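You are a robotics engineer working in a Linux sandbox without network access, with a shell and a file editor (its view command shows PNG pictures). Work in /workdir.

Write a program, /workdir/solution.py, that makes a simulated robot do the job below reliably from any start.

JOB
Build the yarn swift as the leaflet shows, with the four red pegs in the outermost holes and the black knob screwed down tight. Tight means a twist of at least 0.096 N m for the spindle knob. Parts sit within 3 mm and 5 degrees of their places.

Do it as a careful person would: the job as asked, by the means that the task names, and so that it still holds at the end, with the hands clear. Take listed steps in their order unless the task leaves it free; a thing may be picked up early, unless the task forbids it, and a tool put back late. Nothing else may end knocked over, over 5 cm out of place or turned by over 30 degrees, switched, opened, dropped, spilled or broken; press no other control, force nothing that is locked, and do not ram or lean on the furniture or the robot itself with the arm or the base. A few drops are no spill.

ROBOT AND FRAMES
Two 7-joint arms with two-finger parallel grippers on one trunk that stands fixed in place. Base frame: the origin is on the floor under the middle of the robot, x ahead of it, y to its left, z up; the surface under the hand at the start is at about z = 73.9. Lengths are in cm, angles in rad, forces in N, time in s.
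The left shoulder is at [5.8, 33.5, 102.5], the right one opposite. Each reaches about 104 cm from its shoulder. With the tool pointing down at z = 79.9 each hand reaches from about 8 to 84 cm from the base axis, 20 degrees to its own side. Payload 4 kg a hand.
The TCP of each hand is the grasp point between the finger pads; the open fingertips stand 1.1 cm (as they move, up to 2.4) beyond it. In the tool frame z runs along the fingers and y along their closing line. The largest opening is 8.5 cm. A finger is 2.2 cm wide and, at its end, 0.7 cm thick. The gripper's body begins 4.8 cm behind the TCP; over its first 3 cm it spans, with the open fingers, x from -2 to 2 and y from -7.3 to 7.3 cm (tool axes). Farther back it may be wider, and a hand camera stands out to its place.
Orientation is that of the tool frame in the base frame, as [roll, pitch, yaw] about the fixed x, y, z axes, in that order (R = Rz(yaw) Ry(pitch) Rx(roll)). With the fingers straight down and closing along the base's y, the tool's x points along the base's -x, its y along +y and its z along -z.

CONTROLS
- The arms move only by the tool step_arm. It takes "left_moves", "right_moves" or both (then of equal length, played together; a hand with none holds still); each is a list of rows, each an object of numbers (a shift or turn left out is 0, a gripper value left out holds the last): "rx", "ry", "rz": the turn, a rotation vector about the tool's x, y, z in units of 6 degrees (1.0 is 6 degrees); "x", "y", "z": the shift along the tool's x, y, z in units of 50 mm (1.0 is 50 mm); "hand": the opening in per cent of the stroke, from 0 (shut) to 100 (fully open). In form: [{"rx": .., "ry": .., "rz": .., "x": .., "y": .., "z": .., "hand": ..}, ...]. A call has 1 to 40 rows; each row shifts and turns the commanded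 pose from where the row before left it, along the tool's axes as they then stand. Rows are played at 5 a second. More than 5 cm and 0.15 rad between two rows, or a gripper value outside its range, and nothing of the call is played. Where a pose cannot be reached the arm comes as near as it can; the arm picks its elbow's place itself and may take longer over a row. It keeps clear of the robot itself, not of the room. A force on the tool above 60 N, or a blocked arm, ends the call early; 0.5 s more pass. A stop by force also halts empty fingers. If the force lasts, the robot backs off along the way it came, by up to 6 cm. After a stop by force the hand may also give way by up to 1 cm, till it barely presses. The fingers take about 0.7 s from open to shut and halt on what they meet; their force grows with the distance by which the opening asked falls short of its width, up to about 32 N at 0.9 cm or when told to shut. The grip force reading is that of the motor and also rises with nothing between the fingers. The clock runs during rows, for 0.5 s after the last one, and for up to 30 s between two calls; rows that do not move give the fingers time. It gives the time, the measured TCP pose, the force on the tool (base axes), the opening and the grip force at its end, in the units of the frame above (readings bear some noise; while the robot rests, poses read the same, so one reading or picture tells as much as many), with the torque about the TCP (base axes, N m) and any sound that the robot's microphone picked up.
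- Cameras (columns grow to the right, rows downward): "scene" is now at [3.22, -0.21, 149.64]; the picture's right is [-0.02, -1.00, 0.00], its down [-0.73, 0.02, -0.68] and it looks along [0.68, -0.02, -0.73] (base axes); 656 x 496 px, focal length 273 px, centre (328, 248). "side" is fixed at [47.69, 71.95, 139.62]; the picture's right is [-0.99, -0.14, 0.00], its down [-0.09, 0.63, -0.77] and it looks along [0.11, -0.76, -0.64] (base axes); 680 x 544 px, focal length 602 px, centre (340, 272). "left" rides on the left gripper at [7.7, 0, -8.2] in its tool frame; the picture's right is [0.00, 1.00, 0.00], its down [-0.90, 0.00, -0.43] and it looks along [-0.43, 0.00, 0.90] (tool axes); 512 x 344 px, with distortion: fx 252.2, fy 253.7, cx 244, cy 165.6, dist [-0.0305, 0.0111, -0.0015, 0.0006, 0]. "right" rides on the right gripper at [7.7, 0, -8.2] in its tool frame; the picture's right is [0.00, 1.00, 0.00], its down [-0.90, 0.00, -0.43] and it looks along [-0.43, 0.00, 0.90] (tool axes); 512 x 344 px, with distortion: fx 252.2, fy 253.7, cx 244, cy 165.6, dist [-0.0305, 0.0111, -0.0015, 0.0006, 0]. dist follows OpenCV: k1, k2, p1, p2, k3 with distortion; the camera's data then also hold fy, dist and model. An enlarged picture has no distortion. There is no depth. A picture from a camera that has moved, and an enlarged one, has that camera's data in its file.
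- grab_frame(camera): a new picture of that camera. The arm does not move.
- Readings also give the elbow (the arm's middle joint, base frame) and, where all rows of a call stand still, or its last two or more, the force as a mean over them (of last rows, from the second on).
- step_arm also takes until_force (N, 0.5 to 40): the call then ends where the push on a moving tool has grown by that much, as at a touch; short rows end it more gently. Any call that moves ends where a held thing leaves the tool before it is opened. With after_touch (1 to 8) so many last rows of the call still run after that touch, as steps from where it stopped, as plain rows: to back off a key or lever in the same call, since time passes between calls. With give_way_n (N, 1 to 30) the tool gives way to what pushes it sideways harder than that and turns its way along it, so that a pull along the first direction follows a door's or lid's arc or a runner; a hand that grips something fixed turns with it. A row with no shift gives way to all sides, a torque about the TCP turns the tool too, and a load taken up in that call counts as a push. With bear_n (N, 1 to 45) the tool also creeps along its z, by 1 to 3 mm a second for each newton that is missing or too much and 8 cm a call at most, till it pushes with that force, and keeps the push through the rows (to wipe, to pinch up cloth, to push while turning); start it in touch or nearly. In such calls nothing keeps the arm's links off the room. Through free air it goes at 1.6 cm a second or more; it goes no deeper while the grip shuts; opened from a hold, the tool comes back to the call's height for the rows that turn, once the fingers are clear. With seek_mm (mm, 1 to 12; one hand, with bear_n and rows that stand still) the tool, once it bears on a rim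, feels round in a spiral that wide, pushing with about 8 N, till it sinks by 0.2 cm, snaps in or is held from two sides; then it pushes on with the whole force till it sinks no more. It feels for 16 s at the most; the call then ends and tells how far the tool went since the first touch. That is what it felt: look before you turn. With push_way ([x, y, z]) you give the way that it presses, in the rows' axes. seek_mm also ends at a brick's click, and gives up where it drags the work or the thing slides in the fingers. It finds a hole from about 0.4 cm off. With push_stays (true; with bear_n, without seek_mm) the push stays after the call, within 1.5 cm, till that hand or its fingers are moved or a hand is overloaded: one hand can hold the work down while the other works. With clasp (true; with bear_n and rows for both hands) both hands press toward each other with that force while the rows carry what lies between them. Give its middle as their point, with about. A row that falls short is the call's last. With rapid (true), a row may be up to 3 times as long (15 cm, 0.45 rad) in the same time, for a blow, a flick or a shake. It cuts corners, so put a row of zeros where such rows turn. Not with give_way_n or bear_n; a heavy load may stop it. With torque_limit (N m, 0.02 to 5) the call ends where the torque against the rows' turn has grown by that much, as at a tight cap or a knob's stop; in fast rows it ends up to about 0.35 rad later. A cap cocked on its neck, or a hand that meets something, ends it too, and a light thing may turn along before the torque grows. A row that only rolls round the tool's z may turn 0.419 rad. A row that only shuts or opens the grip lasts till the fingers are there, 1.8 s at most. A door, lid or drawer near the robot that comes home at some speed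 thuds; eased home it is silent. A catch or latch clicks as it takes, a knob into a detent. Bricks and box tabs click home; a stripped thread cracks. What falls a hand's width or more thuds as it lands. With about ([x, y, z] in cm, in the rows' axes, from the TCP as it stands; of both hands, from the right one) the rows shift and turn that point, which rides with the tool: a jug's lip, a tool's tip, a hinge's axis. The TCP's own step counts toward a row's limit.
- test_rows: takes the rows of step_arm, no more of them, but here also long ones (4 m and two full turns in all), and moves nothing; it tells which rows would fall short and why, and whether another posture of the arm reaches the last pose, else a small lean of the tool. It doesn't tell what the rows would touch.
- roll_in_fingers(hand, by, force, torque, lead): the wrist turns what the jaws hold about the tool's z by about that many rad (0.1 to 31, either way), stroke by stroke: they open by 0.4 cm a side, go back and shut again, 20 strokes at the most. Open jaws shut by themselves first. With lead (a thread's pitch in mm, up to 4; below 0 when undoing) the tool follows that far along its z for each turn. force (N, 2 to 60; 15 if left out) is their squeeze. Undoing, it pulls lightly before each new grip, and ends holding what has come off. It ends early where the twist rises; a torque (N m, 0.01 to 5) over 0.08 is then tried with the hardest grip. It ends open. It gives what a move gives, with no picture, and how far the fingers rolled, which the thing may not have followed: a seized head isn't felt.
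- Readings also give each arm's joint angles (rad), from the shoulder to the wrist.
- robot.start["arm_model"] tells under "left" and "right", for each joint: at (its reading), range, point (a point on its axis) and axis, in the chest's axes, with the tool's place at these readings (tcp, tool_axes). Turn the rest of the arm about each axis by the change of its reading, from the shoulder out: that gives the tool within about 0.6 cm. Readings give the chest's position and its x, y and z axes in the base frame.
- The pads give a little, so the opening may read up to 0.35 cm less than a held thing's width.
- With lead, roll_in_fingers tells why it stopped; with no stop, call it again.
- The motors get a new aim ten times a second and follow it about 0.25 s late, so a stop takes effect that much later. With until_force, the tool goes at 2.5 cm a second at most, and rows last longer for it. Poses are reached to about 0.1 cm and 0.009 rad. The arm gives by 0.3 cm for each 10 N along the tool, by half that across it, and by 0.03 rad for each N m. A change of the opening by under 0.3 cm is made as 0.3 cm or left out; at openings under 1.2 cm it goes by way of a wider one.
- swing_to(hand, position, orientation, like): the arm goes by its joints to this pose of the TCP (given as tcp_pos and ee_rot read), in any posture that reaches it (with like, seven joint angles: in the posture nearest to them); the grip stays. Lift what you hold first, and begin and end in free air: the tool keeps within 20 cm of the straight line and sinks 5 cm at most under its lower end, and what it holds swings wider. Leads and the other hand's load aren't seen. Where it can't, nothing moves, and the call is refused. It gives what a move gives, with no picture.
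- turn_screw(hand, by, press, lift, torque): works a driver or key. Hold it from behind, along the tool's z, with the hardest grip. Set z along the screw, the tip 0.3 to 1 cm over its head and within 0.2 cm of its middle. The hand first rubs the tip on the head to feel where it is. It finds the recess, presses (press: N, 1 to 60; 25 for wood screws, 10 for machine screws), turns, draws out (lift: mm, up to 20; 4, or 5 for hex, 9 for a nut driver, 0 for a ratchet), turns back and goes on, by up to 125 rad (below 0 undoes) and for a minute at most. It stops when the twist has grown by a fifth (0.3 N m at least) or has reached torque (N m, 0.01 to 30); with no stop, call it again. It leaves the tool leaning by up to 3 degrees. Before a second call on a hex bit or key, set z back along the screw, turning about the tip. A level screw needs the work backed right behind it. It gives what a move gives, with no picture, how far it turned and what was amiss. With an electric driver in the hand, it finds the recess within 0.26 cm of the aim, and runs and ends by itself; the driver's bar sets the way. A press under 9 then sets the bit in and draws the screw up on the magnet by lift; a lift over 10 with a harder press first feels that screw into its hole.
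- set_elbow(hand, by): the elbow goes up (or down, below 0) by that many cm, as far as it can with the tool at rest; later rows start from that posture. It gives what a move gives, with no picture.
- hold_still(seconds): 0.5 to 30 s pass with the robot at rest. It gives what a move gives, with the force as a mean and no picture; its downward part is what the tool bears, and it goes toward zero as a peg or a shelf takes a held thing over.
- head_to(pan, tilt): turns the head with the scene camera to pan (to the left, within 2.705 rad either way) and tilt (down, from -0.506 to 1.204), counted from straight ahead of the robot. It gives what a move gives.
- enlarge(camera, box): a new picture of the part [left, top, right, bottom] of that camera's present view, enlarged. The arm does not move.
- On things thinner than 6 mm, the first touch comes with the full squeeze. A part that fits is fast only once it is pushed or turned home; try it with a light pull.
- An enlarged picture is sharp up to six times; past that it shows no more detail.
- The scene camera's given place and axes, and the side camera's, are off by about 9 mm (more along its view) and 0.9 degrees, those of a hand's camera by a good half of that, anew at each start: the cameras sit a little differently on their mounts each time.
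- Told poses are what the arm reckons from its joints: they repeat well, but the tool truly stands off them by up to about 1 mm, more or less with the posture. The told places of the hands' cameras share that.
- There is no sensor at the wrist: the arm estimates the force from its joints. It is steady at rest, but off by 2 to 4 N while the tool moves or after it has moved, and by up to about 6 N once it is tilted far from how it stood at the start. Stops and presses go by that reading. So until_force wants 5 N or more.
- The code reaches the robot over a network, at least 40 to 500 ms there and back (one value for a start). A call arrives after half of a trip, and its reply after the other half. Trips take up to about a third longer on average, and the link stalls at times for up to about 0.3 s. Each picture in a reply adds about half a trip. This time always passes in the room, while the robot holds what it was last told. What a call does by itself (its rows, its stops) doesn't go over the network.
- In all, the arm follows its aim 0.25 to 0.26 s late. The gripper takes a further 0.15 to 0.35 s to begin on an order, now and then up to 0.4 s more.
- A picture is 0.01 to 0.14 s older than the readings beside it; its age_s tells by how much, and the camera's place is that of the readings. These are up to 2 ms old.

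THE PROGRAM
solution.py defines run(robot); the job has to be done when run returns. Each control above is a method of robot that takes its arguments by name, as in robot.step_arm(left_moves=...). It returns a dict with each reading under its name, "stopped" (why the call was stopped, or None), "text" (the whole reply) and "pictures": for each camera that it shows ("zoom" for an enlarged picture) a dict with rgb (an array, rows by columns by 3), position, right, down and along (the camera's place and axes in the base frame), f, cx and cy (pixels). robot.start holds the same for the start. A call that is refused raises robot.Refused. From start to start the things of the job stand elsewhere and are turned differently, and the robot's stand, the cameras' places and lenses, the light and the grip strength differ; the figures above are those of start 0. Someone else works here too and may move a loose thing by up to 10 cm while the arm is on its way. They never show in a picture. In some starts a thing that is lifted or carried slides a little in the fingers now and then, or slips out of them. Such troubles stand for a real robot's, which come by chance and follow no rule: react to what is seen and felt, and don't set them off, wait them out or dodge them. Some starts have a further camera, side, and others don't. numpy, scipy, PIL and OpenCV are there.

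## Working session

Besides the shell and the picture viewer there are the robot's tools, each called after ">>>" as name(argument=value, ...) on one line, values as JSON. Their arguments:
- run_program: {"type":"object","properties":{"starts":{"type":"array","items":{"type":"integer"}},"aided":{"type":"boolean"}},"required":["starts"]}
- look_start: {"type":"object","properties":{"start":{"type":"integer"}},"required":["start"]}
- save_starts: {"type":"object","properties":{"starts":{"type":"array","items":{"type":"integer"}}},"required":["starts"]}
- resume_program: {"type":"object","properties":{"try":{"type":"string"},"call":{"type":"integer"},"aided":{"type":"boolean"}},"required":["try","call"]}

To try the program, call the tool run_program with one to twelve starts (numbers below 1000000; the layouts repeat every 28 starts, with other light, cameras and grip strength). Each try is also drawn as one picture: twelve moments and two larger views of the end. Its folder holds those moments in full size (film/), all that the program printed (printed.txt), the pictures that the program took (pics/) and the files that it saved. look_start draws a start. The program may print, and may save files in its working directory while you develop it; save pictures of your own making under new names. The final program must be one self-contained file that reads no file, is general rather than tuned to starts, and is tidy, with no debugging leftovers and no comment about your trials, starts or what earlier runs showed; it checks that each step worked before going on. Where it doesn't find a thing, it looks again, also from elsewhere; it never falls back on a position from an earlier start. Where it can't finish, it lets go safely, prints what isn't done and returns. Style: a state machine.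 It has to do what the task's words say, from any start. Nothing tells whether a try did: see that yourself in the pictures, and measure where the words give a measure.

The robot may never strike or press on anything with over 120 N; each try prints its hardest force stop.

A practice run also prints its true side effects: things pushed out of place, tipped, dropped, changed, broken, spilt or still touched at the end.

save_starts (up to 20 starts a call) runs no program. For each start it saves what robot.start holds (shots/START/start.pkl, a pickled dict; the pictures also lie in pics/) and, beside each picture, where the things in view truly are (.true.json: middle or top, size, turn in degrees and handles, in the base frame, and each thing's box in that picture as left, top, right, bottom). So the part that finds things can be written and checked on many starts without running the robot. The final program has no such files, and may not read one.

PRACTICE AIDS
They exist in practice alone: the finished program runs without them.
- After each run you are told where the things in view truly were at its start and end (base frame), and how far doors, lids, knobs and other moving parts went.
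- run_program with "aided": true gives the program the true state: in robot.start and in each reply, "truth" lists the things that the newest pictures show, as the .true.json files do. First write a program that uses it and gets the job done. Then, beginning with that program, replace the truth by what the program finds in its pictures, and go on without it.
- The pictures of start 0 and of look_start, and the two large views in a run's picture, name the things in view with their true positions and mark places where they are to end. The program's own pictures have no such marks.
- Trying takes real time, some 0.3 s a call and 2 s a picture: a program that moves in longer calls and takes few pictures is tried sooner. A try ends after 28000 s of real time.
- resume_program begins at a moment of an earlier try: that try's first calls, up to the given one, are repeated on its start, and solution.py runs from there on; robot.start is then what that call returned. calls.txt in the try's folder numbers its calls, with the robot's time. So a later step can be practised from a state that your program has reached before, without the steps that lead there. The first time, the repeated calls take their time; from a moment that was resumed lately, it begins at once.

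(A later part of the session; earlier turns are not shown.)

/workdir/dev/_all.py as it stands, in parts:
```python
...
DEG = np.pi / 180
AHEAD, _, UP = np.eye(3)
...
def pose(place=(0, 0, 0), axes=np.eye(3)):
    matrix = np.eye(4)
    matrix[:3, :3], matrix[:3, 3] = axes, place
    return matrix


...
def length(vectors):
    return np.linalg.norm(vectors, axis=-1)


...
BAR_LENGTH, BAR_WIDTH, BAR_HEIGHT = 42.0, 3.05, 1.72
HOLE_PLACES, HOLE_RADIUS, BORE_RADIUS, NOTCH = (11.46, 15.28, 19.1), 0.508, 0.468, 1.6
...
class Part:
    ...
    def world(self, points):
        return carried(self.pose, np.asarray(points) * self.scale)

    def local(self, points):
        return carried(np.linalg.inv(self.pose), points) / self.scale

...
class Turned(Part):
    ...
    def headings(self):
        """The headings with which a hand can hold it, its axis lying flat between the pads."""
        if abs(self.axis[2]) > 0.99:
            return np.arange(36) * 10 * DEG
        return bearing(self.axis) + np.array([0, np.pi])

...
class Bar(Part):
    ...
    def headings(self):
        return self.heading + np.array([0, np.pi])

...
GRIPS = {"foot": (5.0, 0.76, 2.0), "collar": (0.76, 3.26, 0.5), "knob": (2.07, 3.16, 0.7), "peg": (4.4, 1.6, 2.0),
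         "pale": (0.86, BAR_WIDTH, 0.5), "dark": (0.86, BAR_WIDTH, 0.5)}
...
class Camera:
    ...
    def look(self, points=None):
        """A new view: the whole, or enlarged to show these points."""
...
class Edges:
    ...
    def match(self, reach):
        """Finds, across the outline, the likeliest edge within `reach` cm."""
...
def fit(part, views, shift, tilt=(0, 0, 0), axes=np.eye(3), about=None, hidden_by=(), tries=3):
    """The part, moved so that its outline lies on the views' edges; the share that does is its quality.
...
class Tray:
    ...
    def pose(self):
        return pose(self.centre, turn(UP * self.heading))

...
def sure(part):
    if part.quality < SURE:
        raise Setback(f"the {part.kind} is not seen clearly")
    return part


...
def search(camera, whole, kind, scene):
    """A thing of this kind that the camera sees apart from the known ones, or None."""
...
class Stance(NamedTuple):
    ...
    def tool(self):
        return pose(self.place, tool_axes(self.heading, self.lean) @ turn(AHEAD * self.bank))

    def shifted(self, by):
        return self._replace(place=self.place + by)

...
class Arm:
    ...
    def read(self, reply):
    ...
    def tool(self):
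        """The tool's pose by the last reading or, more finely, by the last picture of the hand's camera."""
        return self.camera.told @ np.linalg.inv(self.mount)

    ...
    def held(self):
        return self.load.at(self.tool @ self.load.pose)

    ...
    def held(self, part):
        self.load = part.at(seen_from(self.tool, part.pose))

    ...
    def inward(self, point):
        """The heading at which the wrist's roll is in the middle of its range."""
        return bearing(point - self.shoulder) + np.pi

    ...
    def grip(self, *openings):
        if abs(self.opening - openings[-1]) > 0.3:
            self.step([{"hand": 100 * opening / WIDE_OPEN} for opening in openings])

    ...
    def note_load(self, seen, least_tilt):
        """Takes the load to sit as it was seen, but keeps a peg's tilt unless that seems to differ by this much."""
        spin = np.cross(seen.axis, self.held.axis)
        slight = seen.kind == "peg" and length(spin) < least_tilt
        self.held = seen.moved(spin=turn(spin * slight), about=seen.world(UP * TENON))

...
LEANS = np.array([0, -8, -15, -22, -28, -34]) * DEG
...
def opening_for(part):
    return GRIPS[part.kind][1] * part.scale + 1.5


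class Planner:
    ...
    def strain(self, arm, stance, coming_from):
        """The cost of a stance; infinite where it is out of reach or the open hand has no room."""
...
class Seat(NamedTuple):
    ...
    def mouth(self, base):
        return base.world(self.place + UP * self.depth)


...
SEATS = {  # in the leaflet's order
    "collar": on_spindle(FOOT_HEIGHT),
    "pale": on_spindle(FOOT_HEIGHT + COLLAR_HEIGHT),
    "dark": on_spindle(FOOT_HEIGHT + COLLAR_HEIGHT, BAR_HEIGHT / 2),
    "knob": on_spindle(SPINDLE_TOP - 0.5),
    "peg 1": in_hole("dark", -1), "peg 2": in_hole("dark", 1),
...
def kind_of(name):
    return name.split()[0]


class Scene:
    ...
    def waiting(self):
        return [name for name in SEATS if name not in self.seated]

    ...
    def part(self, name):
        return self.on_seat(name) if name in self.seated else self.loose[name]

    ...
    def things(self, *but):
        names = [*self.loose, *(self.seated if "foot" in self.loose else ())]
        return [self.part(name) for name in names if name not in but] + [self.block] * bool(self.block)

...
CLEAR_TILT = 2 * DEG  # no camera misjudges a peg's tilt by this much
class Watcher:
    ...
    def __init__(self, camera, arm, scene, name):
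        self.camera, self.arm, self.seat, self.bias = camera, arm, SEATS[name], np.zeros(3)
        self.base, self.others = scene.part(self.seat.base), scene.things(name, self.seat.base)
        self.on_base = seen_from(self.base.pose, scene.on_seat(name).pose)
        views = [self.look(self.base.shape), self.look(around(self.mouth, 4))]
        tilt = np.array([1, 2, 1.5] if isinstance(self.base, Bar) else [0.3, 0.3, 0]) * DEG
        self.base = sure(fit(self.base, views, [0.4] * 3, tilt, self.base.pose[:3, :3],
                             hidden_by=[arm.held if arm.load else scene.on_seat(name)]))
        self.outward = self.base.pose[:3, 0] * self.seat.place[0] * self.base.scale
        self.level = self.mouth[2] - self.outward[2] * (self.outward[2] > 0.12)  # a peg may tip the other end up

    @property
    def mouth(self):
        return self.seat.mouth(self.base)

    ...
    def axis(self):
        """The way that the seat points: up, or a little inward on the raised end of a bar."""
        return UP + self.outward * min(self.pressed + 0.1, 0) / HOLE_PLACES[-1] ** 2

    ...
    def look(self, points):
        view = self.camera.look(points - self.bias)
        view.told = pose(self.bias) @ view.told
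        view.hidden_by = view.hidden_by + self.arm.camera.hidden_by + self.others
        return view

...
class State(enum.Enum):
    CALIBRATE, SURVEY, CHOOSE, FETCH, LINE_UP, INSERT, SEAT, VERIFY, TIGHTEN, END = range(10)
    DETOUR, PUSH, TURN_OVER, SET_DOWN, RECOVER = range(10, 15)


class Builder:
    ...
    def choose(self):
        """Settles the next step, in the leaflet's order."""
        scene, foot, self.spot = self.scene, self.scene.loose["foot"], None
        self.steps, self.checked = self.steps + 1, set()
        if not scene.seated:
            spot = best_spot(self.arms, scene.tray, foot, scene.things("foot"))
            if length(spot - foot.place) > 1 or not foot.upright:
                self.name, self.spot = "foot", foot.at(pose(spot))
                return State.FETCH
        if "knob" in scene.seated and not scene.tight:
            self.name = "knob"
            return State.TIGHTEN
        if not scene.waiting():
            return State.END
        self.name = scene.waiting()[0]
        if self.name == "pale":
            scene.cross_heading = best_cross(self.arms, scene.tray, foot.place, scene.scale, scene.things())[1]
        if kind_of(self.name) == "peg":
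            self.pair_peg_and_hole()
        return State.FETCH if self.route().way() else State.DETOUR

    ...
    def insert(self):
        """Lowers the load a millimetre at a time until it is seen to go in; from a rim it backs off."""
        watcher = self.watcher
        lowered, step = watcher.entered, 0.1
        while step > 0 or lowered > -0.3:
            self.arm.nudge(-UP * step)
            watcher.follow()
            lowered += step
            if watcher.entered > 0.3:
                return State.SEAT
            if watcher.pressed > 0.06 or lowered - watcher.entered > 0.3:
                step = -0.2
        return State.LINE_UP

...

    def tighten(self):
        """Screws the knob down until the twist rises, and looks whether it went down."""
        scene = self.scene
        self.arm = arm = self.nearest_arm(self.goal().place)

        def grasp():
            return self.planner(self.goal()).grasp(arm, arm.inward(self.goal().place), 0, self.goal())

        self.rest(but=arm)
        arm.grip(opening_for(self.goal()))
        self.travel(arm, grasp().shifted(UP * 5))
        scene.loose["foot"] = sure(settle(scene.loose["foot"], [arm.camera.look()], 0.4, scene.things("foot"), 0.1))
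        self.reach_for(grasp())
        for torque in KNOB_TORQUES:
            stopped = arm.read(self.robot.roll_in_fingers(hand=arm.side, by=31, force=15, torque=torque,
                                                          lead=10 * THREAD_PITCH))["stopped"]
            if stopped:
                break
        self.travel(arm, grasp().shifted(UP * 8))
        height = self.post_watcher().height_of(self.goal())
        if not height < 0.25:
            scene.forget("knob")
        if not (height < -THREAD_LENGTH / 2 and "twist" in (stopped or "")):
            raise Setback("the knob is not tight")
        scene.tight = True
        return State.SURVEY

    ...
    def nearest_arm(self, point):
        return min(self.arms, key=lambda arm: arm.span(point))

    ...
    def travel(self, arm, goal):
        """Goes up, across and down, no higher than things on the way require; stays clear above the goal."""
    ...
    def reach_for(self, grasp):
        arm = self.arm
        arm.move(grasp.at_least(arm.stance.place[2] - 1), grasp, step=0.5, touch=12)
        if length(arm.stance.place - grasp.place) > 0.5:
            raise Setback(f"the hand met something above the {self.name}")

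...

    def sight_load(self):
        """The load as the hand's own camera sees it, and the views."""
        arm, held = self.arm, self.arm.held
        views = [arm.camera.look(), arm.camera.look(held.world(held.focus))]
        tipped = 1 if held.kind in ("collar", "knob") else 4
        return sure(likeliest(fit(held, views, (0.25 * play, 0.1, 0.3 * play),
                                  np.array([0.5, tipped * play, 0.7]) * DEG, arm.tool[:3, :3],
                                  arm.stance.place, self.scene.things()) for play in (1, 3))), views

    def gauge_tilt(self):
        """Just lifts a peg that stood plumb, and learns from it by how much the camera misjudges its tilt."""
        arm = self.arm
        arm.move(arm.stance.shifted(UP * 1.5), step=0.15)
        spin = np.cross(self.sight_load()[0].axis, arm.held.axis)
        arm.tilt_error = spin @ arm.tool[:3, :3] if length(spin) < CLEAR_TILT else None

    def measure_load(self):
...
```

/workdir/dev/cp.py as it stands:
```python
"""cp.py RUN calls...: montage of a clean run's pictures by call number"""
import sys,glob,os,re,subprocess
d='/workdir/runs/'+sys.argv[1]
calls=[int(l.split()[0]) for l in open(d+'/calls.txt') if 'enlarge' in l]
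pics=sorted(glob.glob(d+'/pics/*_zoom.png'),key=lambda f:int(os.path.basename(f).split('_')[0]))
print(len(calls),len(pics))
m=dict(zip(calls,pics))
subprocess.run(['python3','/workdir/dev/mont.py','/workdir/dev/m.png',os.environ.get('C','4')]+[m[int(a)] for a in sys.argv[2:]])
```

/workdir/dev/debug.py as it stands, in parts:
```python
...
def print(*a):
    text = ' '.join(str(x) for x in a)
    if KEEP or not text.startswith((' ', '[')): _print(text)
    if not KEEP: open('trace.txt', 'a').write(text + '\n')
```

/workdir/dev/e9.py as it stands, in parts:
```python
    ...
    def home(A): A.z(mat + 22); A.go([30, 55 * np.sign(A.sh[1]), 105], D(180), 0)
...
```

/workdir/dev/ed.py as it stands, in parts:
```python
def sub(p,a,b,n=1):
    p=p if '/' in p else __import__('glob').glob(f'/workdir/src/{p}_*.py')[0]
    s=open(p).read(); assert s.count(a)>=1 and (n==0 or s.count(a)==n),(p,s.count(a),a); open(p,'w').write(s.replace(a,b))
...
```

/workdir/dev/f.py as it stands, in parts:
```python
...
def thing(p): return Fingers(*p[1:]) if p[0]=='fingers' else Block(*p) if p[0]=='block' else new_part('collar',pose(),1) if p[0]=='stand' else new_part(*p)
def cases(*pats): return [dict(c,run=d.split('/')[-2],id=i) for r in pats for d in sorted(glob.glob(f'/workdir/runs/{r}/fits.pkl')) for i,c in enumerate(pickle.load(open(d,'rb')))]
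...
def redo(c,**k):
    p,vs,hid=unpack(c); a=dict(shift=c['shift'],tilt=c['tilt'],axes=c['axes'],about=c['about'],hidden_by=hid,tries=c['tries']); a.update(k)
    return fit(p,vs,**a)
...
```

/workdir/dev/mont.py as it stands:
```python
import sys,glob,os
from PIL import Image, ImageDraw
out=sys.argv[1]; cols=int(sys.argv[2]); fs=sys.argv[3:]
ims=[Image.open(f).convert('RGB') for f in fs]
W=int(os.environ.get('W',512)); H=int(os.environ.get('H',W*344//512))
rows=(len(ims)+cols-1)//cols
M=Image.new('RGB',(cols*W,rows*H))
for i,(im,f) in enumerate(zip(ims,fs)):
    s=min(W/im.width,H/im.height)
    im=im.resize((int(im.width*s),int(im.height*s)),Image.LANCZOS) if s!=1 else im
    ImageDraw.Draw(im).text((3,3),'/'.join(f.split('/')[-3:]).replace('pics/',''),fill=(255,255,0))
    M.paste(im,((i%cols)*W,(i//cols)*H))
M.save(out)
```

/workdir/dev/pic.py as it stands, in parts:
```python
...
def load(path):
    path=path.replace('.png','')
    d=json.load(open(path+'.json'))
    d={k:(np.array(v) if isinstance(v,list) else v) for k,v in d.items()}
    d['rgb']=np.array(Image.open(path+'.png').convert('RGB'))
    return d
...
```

View /workdir/dev/m.png

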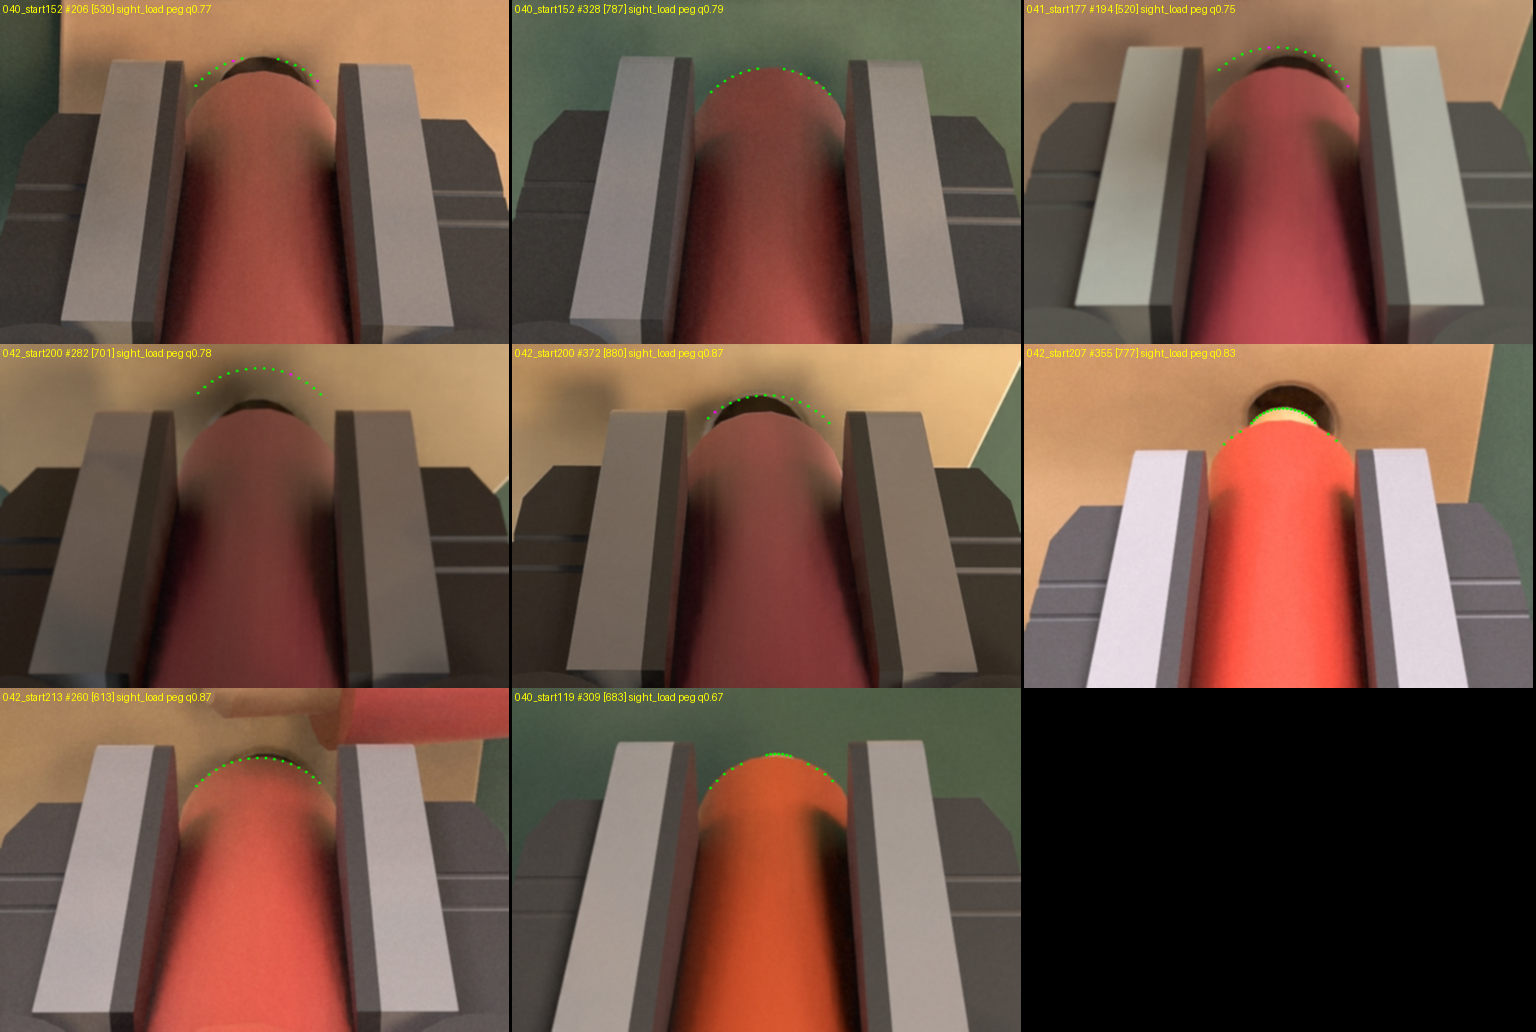

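```bash
cd /workdir; cat > dev/_u.py <<'E'
exec(open('/workdir/dev/f.py').read())
C=cases('040_*','041_*','042_*')
import collections
H=collections.defaultdict(list)
for i,c in enumerate(C):
    if c['who']=='measure' and c['part'][0] in('dark','pale'):
        b=thing(c['res']); s=np.sign(b.local(c['about'])[0]); m=b.world([s*19.1,0,BAR_HEIGHT]); w=thing(c['part'])
        t=[t for t in c['truth'] if b.kind in t['name']][0]
        H[c['run']].append((b.kind[0]+'-+'[int(s>0)]+c['views'][0][2][0],m[2],t['tilt'],s*w.pose[2,0]*20.6))
for k,v in H.items(): print(k[-3:],' '.join('%s%+.2f%s'%(n,z-v[0][1],'*(%.2f)'%o if t else '') for n,z,t,o in v[:8]))
g=[]
for i,c in enumerate(C):
    if c['who']=='sight_load' and c['part'][0]=='peg' and C[i-1]['who'] in('sight','candidates') and thing(c['part']).upright:
        T=lambda r:np.degrees(np.cross(r.axis,thing(c['part']).axis))@c['axes'][:,1]
        if abs(T(thing(c['res'])))>0.65: r=redo(c,tries=0); print(c['run'],c['id'],'%.2f q%.2f -> %.2f q%.2f'%(T(thing(c['res'])),c['q'],T(r),r.quality))
E
python3 dev/_u.py
```

```text
112 d-l+0.00 d+l+0.70*(0.56) d+l+0.69*(0.56) p-l+0.14 p+l+0.19
119 d-l+0.00 d+l+0.07 p-l+0.02 p+l+0.02
145 d-l+0.00 d+l+0.05 d+l+0.01 p-l+0.01 p+l+0.02
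152 d-l+0.00 d+l+0.16 d+l+0.16 d+l+0.17 p-l+0.17 p+l+0.14
158 d-l+0.00 d+l-0.02 d+l+0.05 p-l-0.00 p+l+0.02
159 d-l+0.00 d-l+0.01 d+l+0.06 p-l+0.09 p+l+0.10
t37 d-l+0.00 d+l+0.28 p-l+0.23 p+l+0.30 p+l+0.34
t60 d-l+0.00 d+r-0.04 p-l+0.09 p+l+0.14
t62 d-l+0.00 d+l+0.08 p-l+0.05 p+l+0.06
t67 d-l+0.00 d+l-0.00 p-r-0.17 p+l+0.13
t85 d-r+0.00 d+l+1.42*(1.50) d+l+1.07*(1.18) p+l-0.04 p+l-0.04 p-l+0.02
t99 d-l+0.00 d+l+1.50*(1.41) d+l+1.18*(1.08) p-l+0.11 p+l+0.19
170 d-l+0.00 d+r+0.09 p-r+0.12 p+l+0.12
171 d-l+0.00 d+l+0.07 p-l+0.06 p+l+0.18
172 d-l+0.00 d+l+0.07 p-l+0.09 p+l+0.08
173 d-l+0.00 d+l+0.20 p-l+0.10 p+l+0.15
176 d-l+0.00 d+l+0.02 p-r+0.04 p+l+0.14
177 d-l+0.00 d+l-0.01 p-l+0.14
178 d-l+0.00 d-l-0.01 d-l+0.05 d+l+0.04 p-l+0.08 p+l-0.06
180 d-l+0.00 d+l+0.11 p-l+0.11 p+l+0.09
181 d-l+0.00 d+l+1.52*(1.38) p-l+0.06 d+l+1.54*(1.60)
182 d-l+0.00 d+l-0.01 p-l+0.08 p-l+0.08 d-l-0.02 d-l+0.00 d-l+0.01
184 d-l+0.00 d+l+1.07*(1.03) p-l-0.01
196 d-l+0.00 d+l+1.36*(1.28) d+l+0.98*(0.88) d+l+0.64*(0.54) d+l+0.22*(0.11) d+l+0.19*(0.06) p-l-0.00 p+r-0.18
197 d-r+0.00 d+l+1.55*(1.53) p+l+0.08 p-l+0.11
199 d-l+0.00 d+l+0.24 p-l+0.24 p+l+0.25 p+l+0.25
200 d-l+0.00 d-l+0.02 d+l+0.11 d+l+0.13 p-l+0.18 p+l+0.15
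202 d-l+0.00 d-l+0.00 d+l+1.15*(1.05) p-l+0.14 p+l+0.20
203 d-l+0.00 d+l+1.41*(1.39) p-r+0.15 d-r-0.02
205 d-l+0.00 d+l+0.04 p-l+0.10 p+l+0.06
207 d-l+0.00 d+l+0.76*(0.83) d+l+0.14 p-l+0.10 p+l+0.05
209 d-l+0.00 d+l+0.70*(0.62) p-l+0.02 p+l+0.02 p+l+0.01
211 d-l+0.00 d+l+0.11 p-l+0.04 p+l+0.05
213 d-l+0.00 d+l+1.39*(1.43) d+l+1.17*(1.20) d-l+0.02 p-l+0.00
215 d-l+0.00 d+l-0.05 p-l-0.02 p+l+0.01
040_start152 206 -1.64 q0.77 -> -0.42 q0.74
040_start152 328 -0.85 q0.79 -> -0.85 q0.79
040_start67 192 -0.66 q0.79 -> -0.67 q0.78
040_start67 290 -0.77 q0.80 -> -0.75 q0.77
041_start170 178 -0.67 q0.88 -> -0.67 q0.88
041_start177 194 -2.20 q0.75 -> -0.77 q0.75
042_start196 257 -0.79 q0.83 -> -0.82 q0.81
042_start196 477 -0.80 q0.84 -> -0.78 q0.84
042_start200 282 -3.77 q0.78 -> -0.27 q0.75
042_start200 372 -1.56 q0.87 -> -0.20 q0.85
042_start207 218 -0.75 q0.80 -> -0.75 q0.80
042_start207 355 -1.18 q0.83 -> -1.18 q0.83
042_start213 260 1.33 q0.87 -> 1.33 q0.87
```

```bash
cd /workdir; cat > dev/dk2.py <<'E'
"""dk2.py RUNS: estimated gap/pressed against true drop at every peg release"""
import sys,pickle,glob,numpy as np,re
R=[]
for d in [d for a in sys.argv[1:] for d in sorted(glob.glob(f'/workdir/runs/{a}'))]:
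    L=[]
    for f in sorted(glob.glob(d+'/log*.pkl')):
        for name,kw,q in pickle.load(open(f,'rb')):
            q.pop('pictures',None); L.append((name,kw,q))
    sc=[t for e in L for t in e[2].get('truth',[]) if 'swift arm' in t['name']][0]['size'][0]/42
    tr=open(d+'/trace.txt').read().split('\n'); ways=[]
    for i,l in enumerate(tr):
        if 'SEAT peg' in l: ways=[]
        if ' way [' in l: ways.append(l)
        if 'VERIFY peg' in l and 'SEAT' in [x for x in tr[:i] if x.startswith('[')][-1]:
            way=ways[-1]; n=int(re.match(r' *\[(\d+)\]',way)[1])
            a=max(k for k in range(n) if L[k][0]=='step_arm'); b=min(k for k in range(n,len(L)) if L[k][0]=='step_arm' and 'hand' in list(L[k][1].values())[0][0])
            side='left' if 'left_moves' in L[b][1] else 'right'; tcp=np.array(L[b][2][side+'_tcp_pos'])
            def st(k):
                T=L[k][2]['truth']; P=sorted((t for t in T if 'swift peg' in t['name']),key=lambda t:np.linalg.norm(tcp-t['centre']))
                return P[0]['centre'][2],P[0]['tilt'],P[0]['yaw'],sum(t['tilt']>3 for t in P[1:])
            ent=float(re.search(r'way \[(.*?)\]',way)[1].split()[2]); P=lambda w:float(re.search(r'pressed (\S+)',w)[1])
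            A,B=st(a),st(b); R.append((d[-3:],l.split('VERIFY peg ')[1][0],len(ways),P(ways[0]),1.23*sc-ent,P(way),B[0]-A[0],B[2]-A[2],B[3]-A[3]))
X=np.array([r[2:] for r in R]); lev=X[X[:,1]>-0.1]
print(len(lev),'steps',np.percentile(lev[:,0],[0,50,90,100]),'gap',np.percentile(lev[:,2],[0,5,25,50,75,95,100]).round(2))
print('dz ~ gap, pressed, 1:',np.linalg.lstsq(np.c_[lev[:,2:4],np.ones(len(lev))][abs(lev[:,4])<.25],lev[abs(lev[:,4])<.25,4],rcond=None)[0].round(2))
for r in R:
    if r[3]<-0.1 or abs(r[7])>2 or r[8]: print(r[0],'peg',r[1],'steps %d from %.2f gap %.2f pressed %.2f dz %.1f dyaw %.0f others %d'%r[2:])
E
python3 dev/dk2.py '040_*' '041_*' '042_*'
```

```text
123 steps [5. 6. 6. 9.] gap [-0.05 -0.01  0.01  0.02  0.05  0.07  0.13]
dz ~ gap, pressed, 1: [-0.58  1.13 -0.04]
112 peg 2 steps 8 from -0.49 gap 0.06 pressed 0.08 dz 0.0 dyaw 0 others 0
t85 peg 2 steps 10 from -0.78 gap 0.04 pressed 0.06 dz 0.0 dyaw 0 others 0
t99 peg 2 steps 9 from -1.17 gap 0.05 pressed 0.05 dz -0.1 dyaw 0 others 0
t99 peg 4 steps 6 from -0.12 gap 0.00 pressed 0.06 dz 0.2 dyaw 0 others 0
178 peg 2 steps 6 from -0.13 gap 0.01 pressed 0.07 dz 0.1 dyaw 0 others 0
181 peg 2 steps 13 from -1.32 gap 0.04 pressed 0.13 dz -0.1 dyaw 34 others 0
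181 peg 2 steps 14 from -1.32 gap 0.06 pressed 0.11 dz 0.1 dyaw 0 others 0
184 peg 2 steps 10 from -1.03 gap 0.03 pressed 0.09 dz 0.0 dyaw 0 others 0
197 peg 2 steps 11 from -1.39 gap 0.15 pressed 0.06 dz -0.1 dyaw -1 others 0
202 peg 2 steps 10 from -0.82 gap 0.06 pressed 0.07 dz 0.0 dyaw 0 others 0
203 peg 2 steps 11 from -1.26 gap 0.18 pressed 0.15 dz -0.3 dyaw 1 others 0
207 peg 2 steps 6 from -0.83 gap 0.08 pressed 0.13 dz 0.1 dyaw 0 others 0
209 peg 2 steps 9 from -0.59 gap 0.02 pressed 0.06 dz -0.1 dyaw 0 others 0
211 peg 2 steps 4 from -0.28 gap 0.06 pressed 0.04 dz -0.1 dyaw 0 others 0
213 peg 2 steps 9 from -0.92 gap 0.15 pressed 0.06 dz -0.2 dyaw 4 others 1
```

```bash
cd /workdir; sed -n 1,112p src/g_plan.py; cat dev/ed.py dev/res.py dev/mk.sh; grep -n "GRIPS = " -A6 src/*.py; grep -n "def opening_for" -A4 src/*.py
```

```text
# ---------------------------------------------------------------- planning

LEANS = np.array([0, -8, -15, -22, -28, -34]) * DEG
WIDE_LEANS = np.arange(-60, 41, 5) * DEG  # for a part that has fallen over


def may_lean(lean):
    return WIDE_LEANS[0] - 3 * DEG < lean < WIDE_LEANS[-1] + 3 * DEG


def opening_for(part):
    return GRIPS[part.kind][1] * part.scale + 1.5


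class Planner:
    """Chooses how an arm takes a part and how it sets it down, among obstacles."""

    def __init__(self, obstacles, part, slide=0.0):
        self.obstacles, self.part, self.slide = obstacles, part, slide
        self.hand = gripper_skin(opening_for(part))

    def strain(self, arm, stance, coming_from):
        """The cost of a stance; infinite where it is out of reach or the open hand has no room."""
        if not (may_lean(stance.lean) and arm.reaches(stance)):
            return np.inf
        room = self.obstacles.room(carried(stance.tool, self.hand))
        easy_lean = -15 * DEG if self.part.kind == "peg" else 0
        return np.inf if room < (-0.1 if arm.load else 0.05) else (
            ((stance.lean - easy_lean) / (20 * DEG)) ** 2 + 3 * max(0, 1.2 - room) ** 2
            + ((stance.heading - arm.inward(stance.place)) / (90 * DEG)) ** 2
            + 0.5 * min(abs(stance.heading - coming_from), 0.5) + 2 * (arm.bend(stance) < arm.LEAST_BEND))

    def grasp(self, arm, heading, lean, goal):
        """The stance that takes the part with the fingertips clear of the ground here and at the goal."""
        part, axes = self.part, tool_axes(heading, lean)
        height, width, bite = np.array(GRIPS[part.kind]) * part.scale
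        if isinstance(part, Bar):  # an overturned one leaves the usual grip to the hand that takes it over
            side = np.sign(part.pose[:3, 0] @ level(heading)) * (-1 if part.overturned else 1)
            point = carried(part.pose, (side * (BAR_GRIP + self.slide), 0, height))
        else:
            point = carried(part.pose, (0, 0, height + self.slide))
        pads = point + np.outer((-0.5, 0.5), axes[:, 1]) * opening_for(part)
        depth = point[2] - max(part.shape[:, 2].min(), *self.obstacles.tray.floor(pads)) - 0.2
        last_lean = lean + part.tipped(heading) * goal.upright
        if depth < 0.1 + 0.45 * abs(np.sin(2 * lean)) or not may_lean(last_lean):
            return None
        bite = min(bite, (depth - PAD * abs(np.sin(lean))) / np.cos(lean))
        if goal.upright:
            bite = min(bite, (height - 0.2 - PAD * abs(np.sin(last_lean))) / np.cos(last_lean))
        return arm.standing(point + axes[:, 2] * (bite - fingertip(width)), heading, lean)

    @staticmethod
    def placing(arm, load, goal, heading):
        """The stance near this heading in which the load comes to stand as the goal does."""
        def held(lean):
            return load.at(pose(axes=tool_axes(heading, lean)) @ load.pose)

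        lean = nearest(held(0).tipped(heading) - goal.tipped(heading), 0)
        if isinstance(load, Bar):
            heading += nearest(goal.heading - held(lean).heading, 0, np.pi)
            return arm.standing(goal.middle - tool_axes(heading, lean) @ load.middle, heading, lean)
        return arm.standing(goal.place - tool_axes(heading, lean) @ load.place, heading, lean)

    def placings(self, arm, load, goal, coming_from):
        """The possible placings with their costs, the best first."""
        stances = (self.placing(arm, load, goal, heading) for heading in goal.headings())
        costs = ((self.strain(arm, stance, coming_from), stance) for stance in stances)
        return cheapest(entry for entry in costs if entry[0] < np.inf)

    def transfers(self, arms, goal):
        """The possible ways to bring the part to the goal, as (cost, arm, grasp, placing), the best first."""
        found = []
        for arm, lean in itertools.product(arms, LEANS if self.part.axis[2] > 0.9 else WIDE_LEANS):
            grasps = filter(None, (self.grasp(arm, heading, lean, goal) for heading in self.part.headings()))
            costs = [(self.strain(arm, grasp, arm.stance.heading), grasp) for grasp in grasps]
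            for cost, grasp in cheapest(costs)[:2]:
                if cost < np.inf:
                    load = self.part.at(seen_from(grasp.tool, self.part.pose))
                    cost += 0.5 * (length(arm.stance.place - grasp.place) > 20)
                    cost += 3 * (arm.sign * load.axis[1] < -0.7)  # a bar's holes had best face the other hand
                    found += [(cost + more, arm, grasp, placing)
                              for more, placing in self.placings(arm, load, goal, grasp.heading)[:1]]
        return cheapest(found)


def lookouts(arm, point, across, tray, things):
    """Stances from which the arm's camera sees a point from low down, best at right angles to `across`."""
    lean, slope = 25 * DEG, 0.32
    obstacles, hand, sights = Obstacles(tray, things), gripper_skin(WIDE_OPEN), point + ring(1.5, 1.0, 12)
    found = []
    for heading, distance in itertools.product(np.arange(36) * 10 * DEG, range(36, 72, 7)):
        eye = point + distance * (slope * UP - level(heading))
        stance = arm.standing(eye - tool_axes(heading, lean) @ arm.mount[:3, 3], heading, lean)
        on_own_side = arm.sign * (eye - point)[1] > 8
        if on_own_side and arm.reaches(stance, 0) and obstacles.room(carried(stance.tool, hand)) > 3.5:
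            hidden = np.any([thing.hides(eye, sights) for thing in things], axis=0).mean()
            found.append((4 * np.cos(heading - across) ** 2 + distance / 20 + 10 * hidden, stance))
    return [stance for _, stance in cheapest(found)]


def free_spots(obstacles, radius, cell):
    """Places on the mat with this much room round them."""
    spots = obstacles.tray.grid(-radius, cell).reshape(-1, 3)
    return spots[obstacles.beside(spots).min(1) > radius]


def best_cross(arms, tray, spot, scale, things):
    """The cost and heading of the best way for the pale arm to lie on a spindle at this spot."""
    loose = [thing for thing in things if thing.kind not in ("foot", "collar", "pale")]
    beside_pale = Obstacles(tray, loose).beside
def sub(p,a,b,n=1):
    p=p if '/' in p else __import__('glob').glob(f'/workdir/src/{p}_*.py')[0]
    s=open(p).read(); assert s.count(a)>=1 and (n==0 or s.count(a)==n),(p,s.count(a),a); open(p,'w').write(s.replace(a,b))
def cut(p,a,b,new=''):
    p=p if '/' in p else __import__('glob').glob(f'/workdir/src/{p}_*.py')[0]; s=open(p).read(); i=s.index(a); j=s.index(b,i); open(p,'w').write(s[:i]+new+s[j:])
"""res.py RUN CALL [state]: writes dev/_resume.py, to be appended by mk.sh dev dev/_resume.py"""
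import sys,pickle,cv2,numpy as np
d=f'/workdir/runs/{sys.argv[1]}'; n=int(sys.argv[2])
S=[s for s in pickle.load(open(d+'/states.pkl','rb')) if s[0]==n and s[1] in (sys.argv[3:] or [s[1]])][0]
P={k:{**{a:np.asarray(p[a]).tolist() for a in('position','right','down','along','f','cx','cy')},'shape':cv2.imdecode(p['png'],1).shape} for k,p in pickle.load(open(d+'/log00.pkl','rb'))[0][2]['pictures'].items() if k!='zoom'}
open('/workdir/dev/_resume.py','w').write(f'RESUME = {(S[1],S[2],P)!r}\n'); print(S[:2])
#!/bin/sh
# mk.sh [dev [extra files]] : builds solution.py
cd /workdir; cat src/[a-y]_*.py > solution.py
if [ "$1" = dev ]; then shift; cat dev/debug.py "$@" >> solution.py; fi
python3 -m py_compile solution.py && wc -l solution.py
src/b_parts.py:230:GRIPS = {"foot": (5.0, 0.76, 2.0), "collar": (0.76, 3.26, 0.5), "knob": (2.07, 3.16, 0.7), "peg": (4.4, 1.6, 2.0),
src/b_parts.py-231-         "pale": (0.86, BAR_WIDTH, 0.5), "dark": (0.86, BAR_WIDTH, 0.5)}
src/b_parts.py-232-BAR_GRIP = 3.3  # an arm is held this far from its middle, so that the camera sees the spindle's hole
src/b_parts.py-233-SLIDES = {"pale": (4.0,), "dark": (4.0,), "peg": (1.2, -1.0)}  # grips farther along, where the usual one has no room
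src/b_parts.py-234-
src/b_parts.py-235-
src/b_parts.py-236-def fingertip(opening):
src/g_plan.py:13:def opening_for(part):
src/g_plan.py-14-    return GRIPS[part.kind][1] * part.scale + 1.5
src/g_plan.py-15-
src/g_plan.py-16-
src/g_plan.py-17-class Planner:
```

```bash
cd /workdir; cat > dev/_s.py <<'E'
exec(open('/workdir/dev/ed.py').read())
sub('j','''        self.level = self.mouth[2] - self.outward[2] * (self.outward[2] > 0.12)  # a peg may tip the other end up
''','''        lopsided = self.seat.base == "dark" and ("peg 1" in scene.seated) != ("peg 2" in scene.seated)
        rise = max(self.outward[2], 0) * (1 + NOTCH / HOLE_PLACES[-1])  # a bar tips over the edge of its notch
        self.level = self.mouth[2] - (rise + LEVEL_MARGIN) * (lopsided or rise > 0.25)
''')
sub('j','''by this much
''','''by this much
LEVEL_MARGIN = 0.05  # a tipped bar is let go rather too low than too high, for its fall would throw the other peg
''')
sub('j','min(self.pressed + 0.1, 0)','min(self.pressed + 0.3, 0)')
sub('k','''        watcher = self.watcher
        for attempt in range(35):
            gap, pressed = depth - watcher.entered, watcher.pressed
            if pressed > -0.1 and gap < (0.1 + 0.008 * attempt if pressed > 0.04 else -0.1):
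''','''        watcher, slack = self.watcher, 0.07
        for _ in range(45):
            gap, pressed = depth - watcher.entered, watcher.pressed
            slack += 0.012 * (pressed > 0.04)
            if pressed > -0.1 and gap < (slack if pressed > 0.04 else -0.1):
''')
sub('k','''    def sight_load(self):
''','''    def sight_load(self, tries=3):
''')
sub('k','arm.stance.place, self.scene.things()) for play in (1, 3))), views','arm.stance.place, self.scene.things(), tries) for play in (1, 3))), views')
sub('k','''        spin = np.cross(self.sight_load()[0].axis, arm.held.axis)
        arm.tilt_error = spin @ arm.tool[:3, :3] if length(spin) < CLEAR_TILT else None
''','''        with contextlib.suppress(Setback):  # nothing is learnt from a peg that has slid already
            spin = np.cross(self.sight_load(tries=0)[0].axis, arm.held.axis)
            arm.tilt_error = spin @ arm.tool[:3, :3] if length(spin) < CLEAR_TILT else None
''')
sub('k','DETOUR, PUSH, TURN_OVER, SET_DOWN, RECOVER = range(10, 15)','DETOUR, PUSH, TURN_OVER, SET_DOWN, RIGHT_PEG, RECOVER = range(10, 16)')
sub('k','''        self.steps, self.checked = self.steps + 1, set()
''','''        cocked = [name for name in scene.waiting() if name in self.checked and kind_of(name) == "peg"]
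        self.steps, self.checked = self.steps + 1, set()
        if cocked:
            self.name, self.unchecked = cocked[0], set(cocked)
            return State.RIGHT_PEG
''')
sub('k','''    def tighten(self):
''','''    def right_peg(self):
        """Nearly shuts the fingers round a peg that is cocked in its hole, so that it stands up and drops home."""
        scene, seat, peg = self.scene, SEATS[self.name], self.scene.loose[self.name]
        self.arm = arm = self.nearest_arm(peg.place)
        planner, wanted = self.planner(peg), arm.inward(peg.place) + (0, 60, -60)[self.steps % 3] * DEG
        grasp = min((planner.grasp(arm, heading, lean, peg) for heading in peg.headings() for lean in LEANS),
                    key=lambda grasp: planner.strain(arm, grasp, wanted) + 5 * abs(grasp.heading - wanted))
        arm.grip(opening_for(peg) + 1)
        self.travel(arm, grasp.shifted(UP * 7))
        bar = sure(fit(scene.part(seat.base), [arm.camera.look()], (0.4, 0.4, 0.2), [DEG] * 3, about=peg.place,
                       hidden_by=scene.things(seat.base)))
        self.reach_for(grasp.shifted((seat.mouth(bar) - peg.place) * (1, 1, 0)))
        arm.grip(*[GRIPS["peg"][1] * peg.scale + 0.2] * 6, opening_for(peg))
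        self.travel(arm, arm.stance.shifted(UP * 8))
        return State.VERIFY

    def tighten(self):
''')
E
python3 dev/_s.py; dev/mk.sh dev; r=runs/043_start234; grep hold_still $r/calls.txt; a=$(grep hold_still $r/calls.txt | head -1 | cut -d' ' -f1); awk -v a=$a '$1>=a-22 && $1<=a+60' $r/calls.txt | awk '{printf "%s:%s ", $1,substr($4,1,1)} NR%30==0{print ""}'
```

```text
2364 solution.py
550 822.3 s hold_still
567 844.9 s hold_still
528:s 529:e 530:e 531:e 532:e 533:e 534:e 535:e 536:e 537:e 538:t 539:t 540:s 541:s 542:s 543:e 544:e 545:t 546:s 547:e 548:e 549:s 550:h 551:s 552:t 553:s 554:e 555:e 556:e 557:e 
558:e 559:e 560:e 561:t 562:t 563:s 564:e 565:e 566:s 567:h 568:s 569:t 570:s 571:e 572:e 573:e 574:e 575:e 576:e 577:e 578:t 579:t 580:s 581:s 582:e 583:e 584:t 585:s 586:s 587:s 
588:e 589:e 590:s 591:s 592:s 593:e 594:e 595:t 596:s 597:s 598:s 599:s 600:t 601:s 602:e 603:e 604:e 605:e 606:e 607:s 608:e 609:e 610:s 
```

```bash
cd /workdir; W=400 H=290 python3 dev/cp.py 043_start234 529 532 536 543 544 548 554 557 565 571 583 589
```

```text
457 457
```

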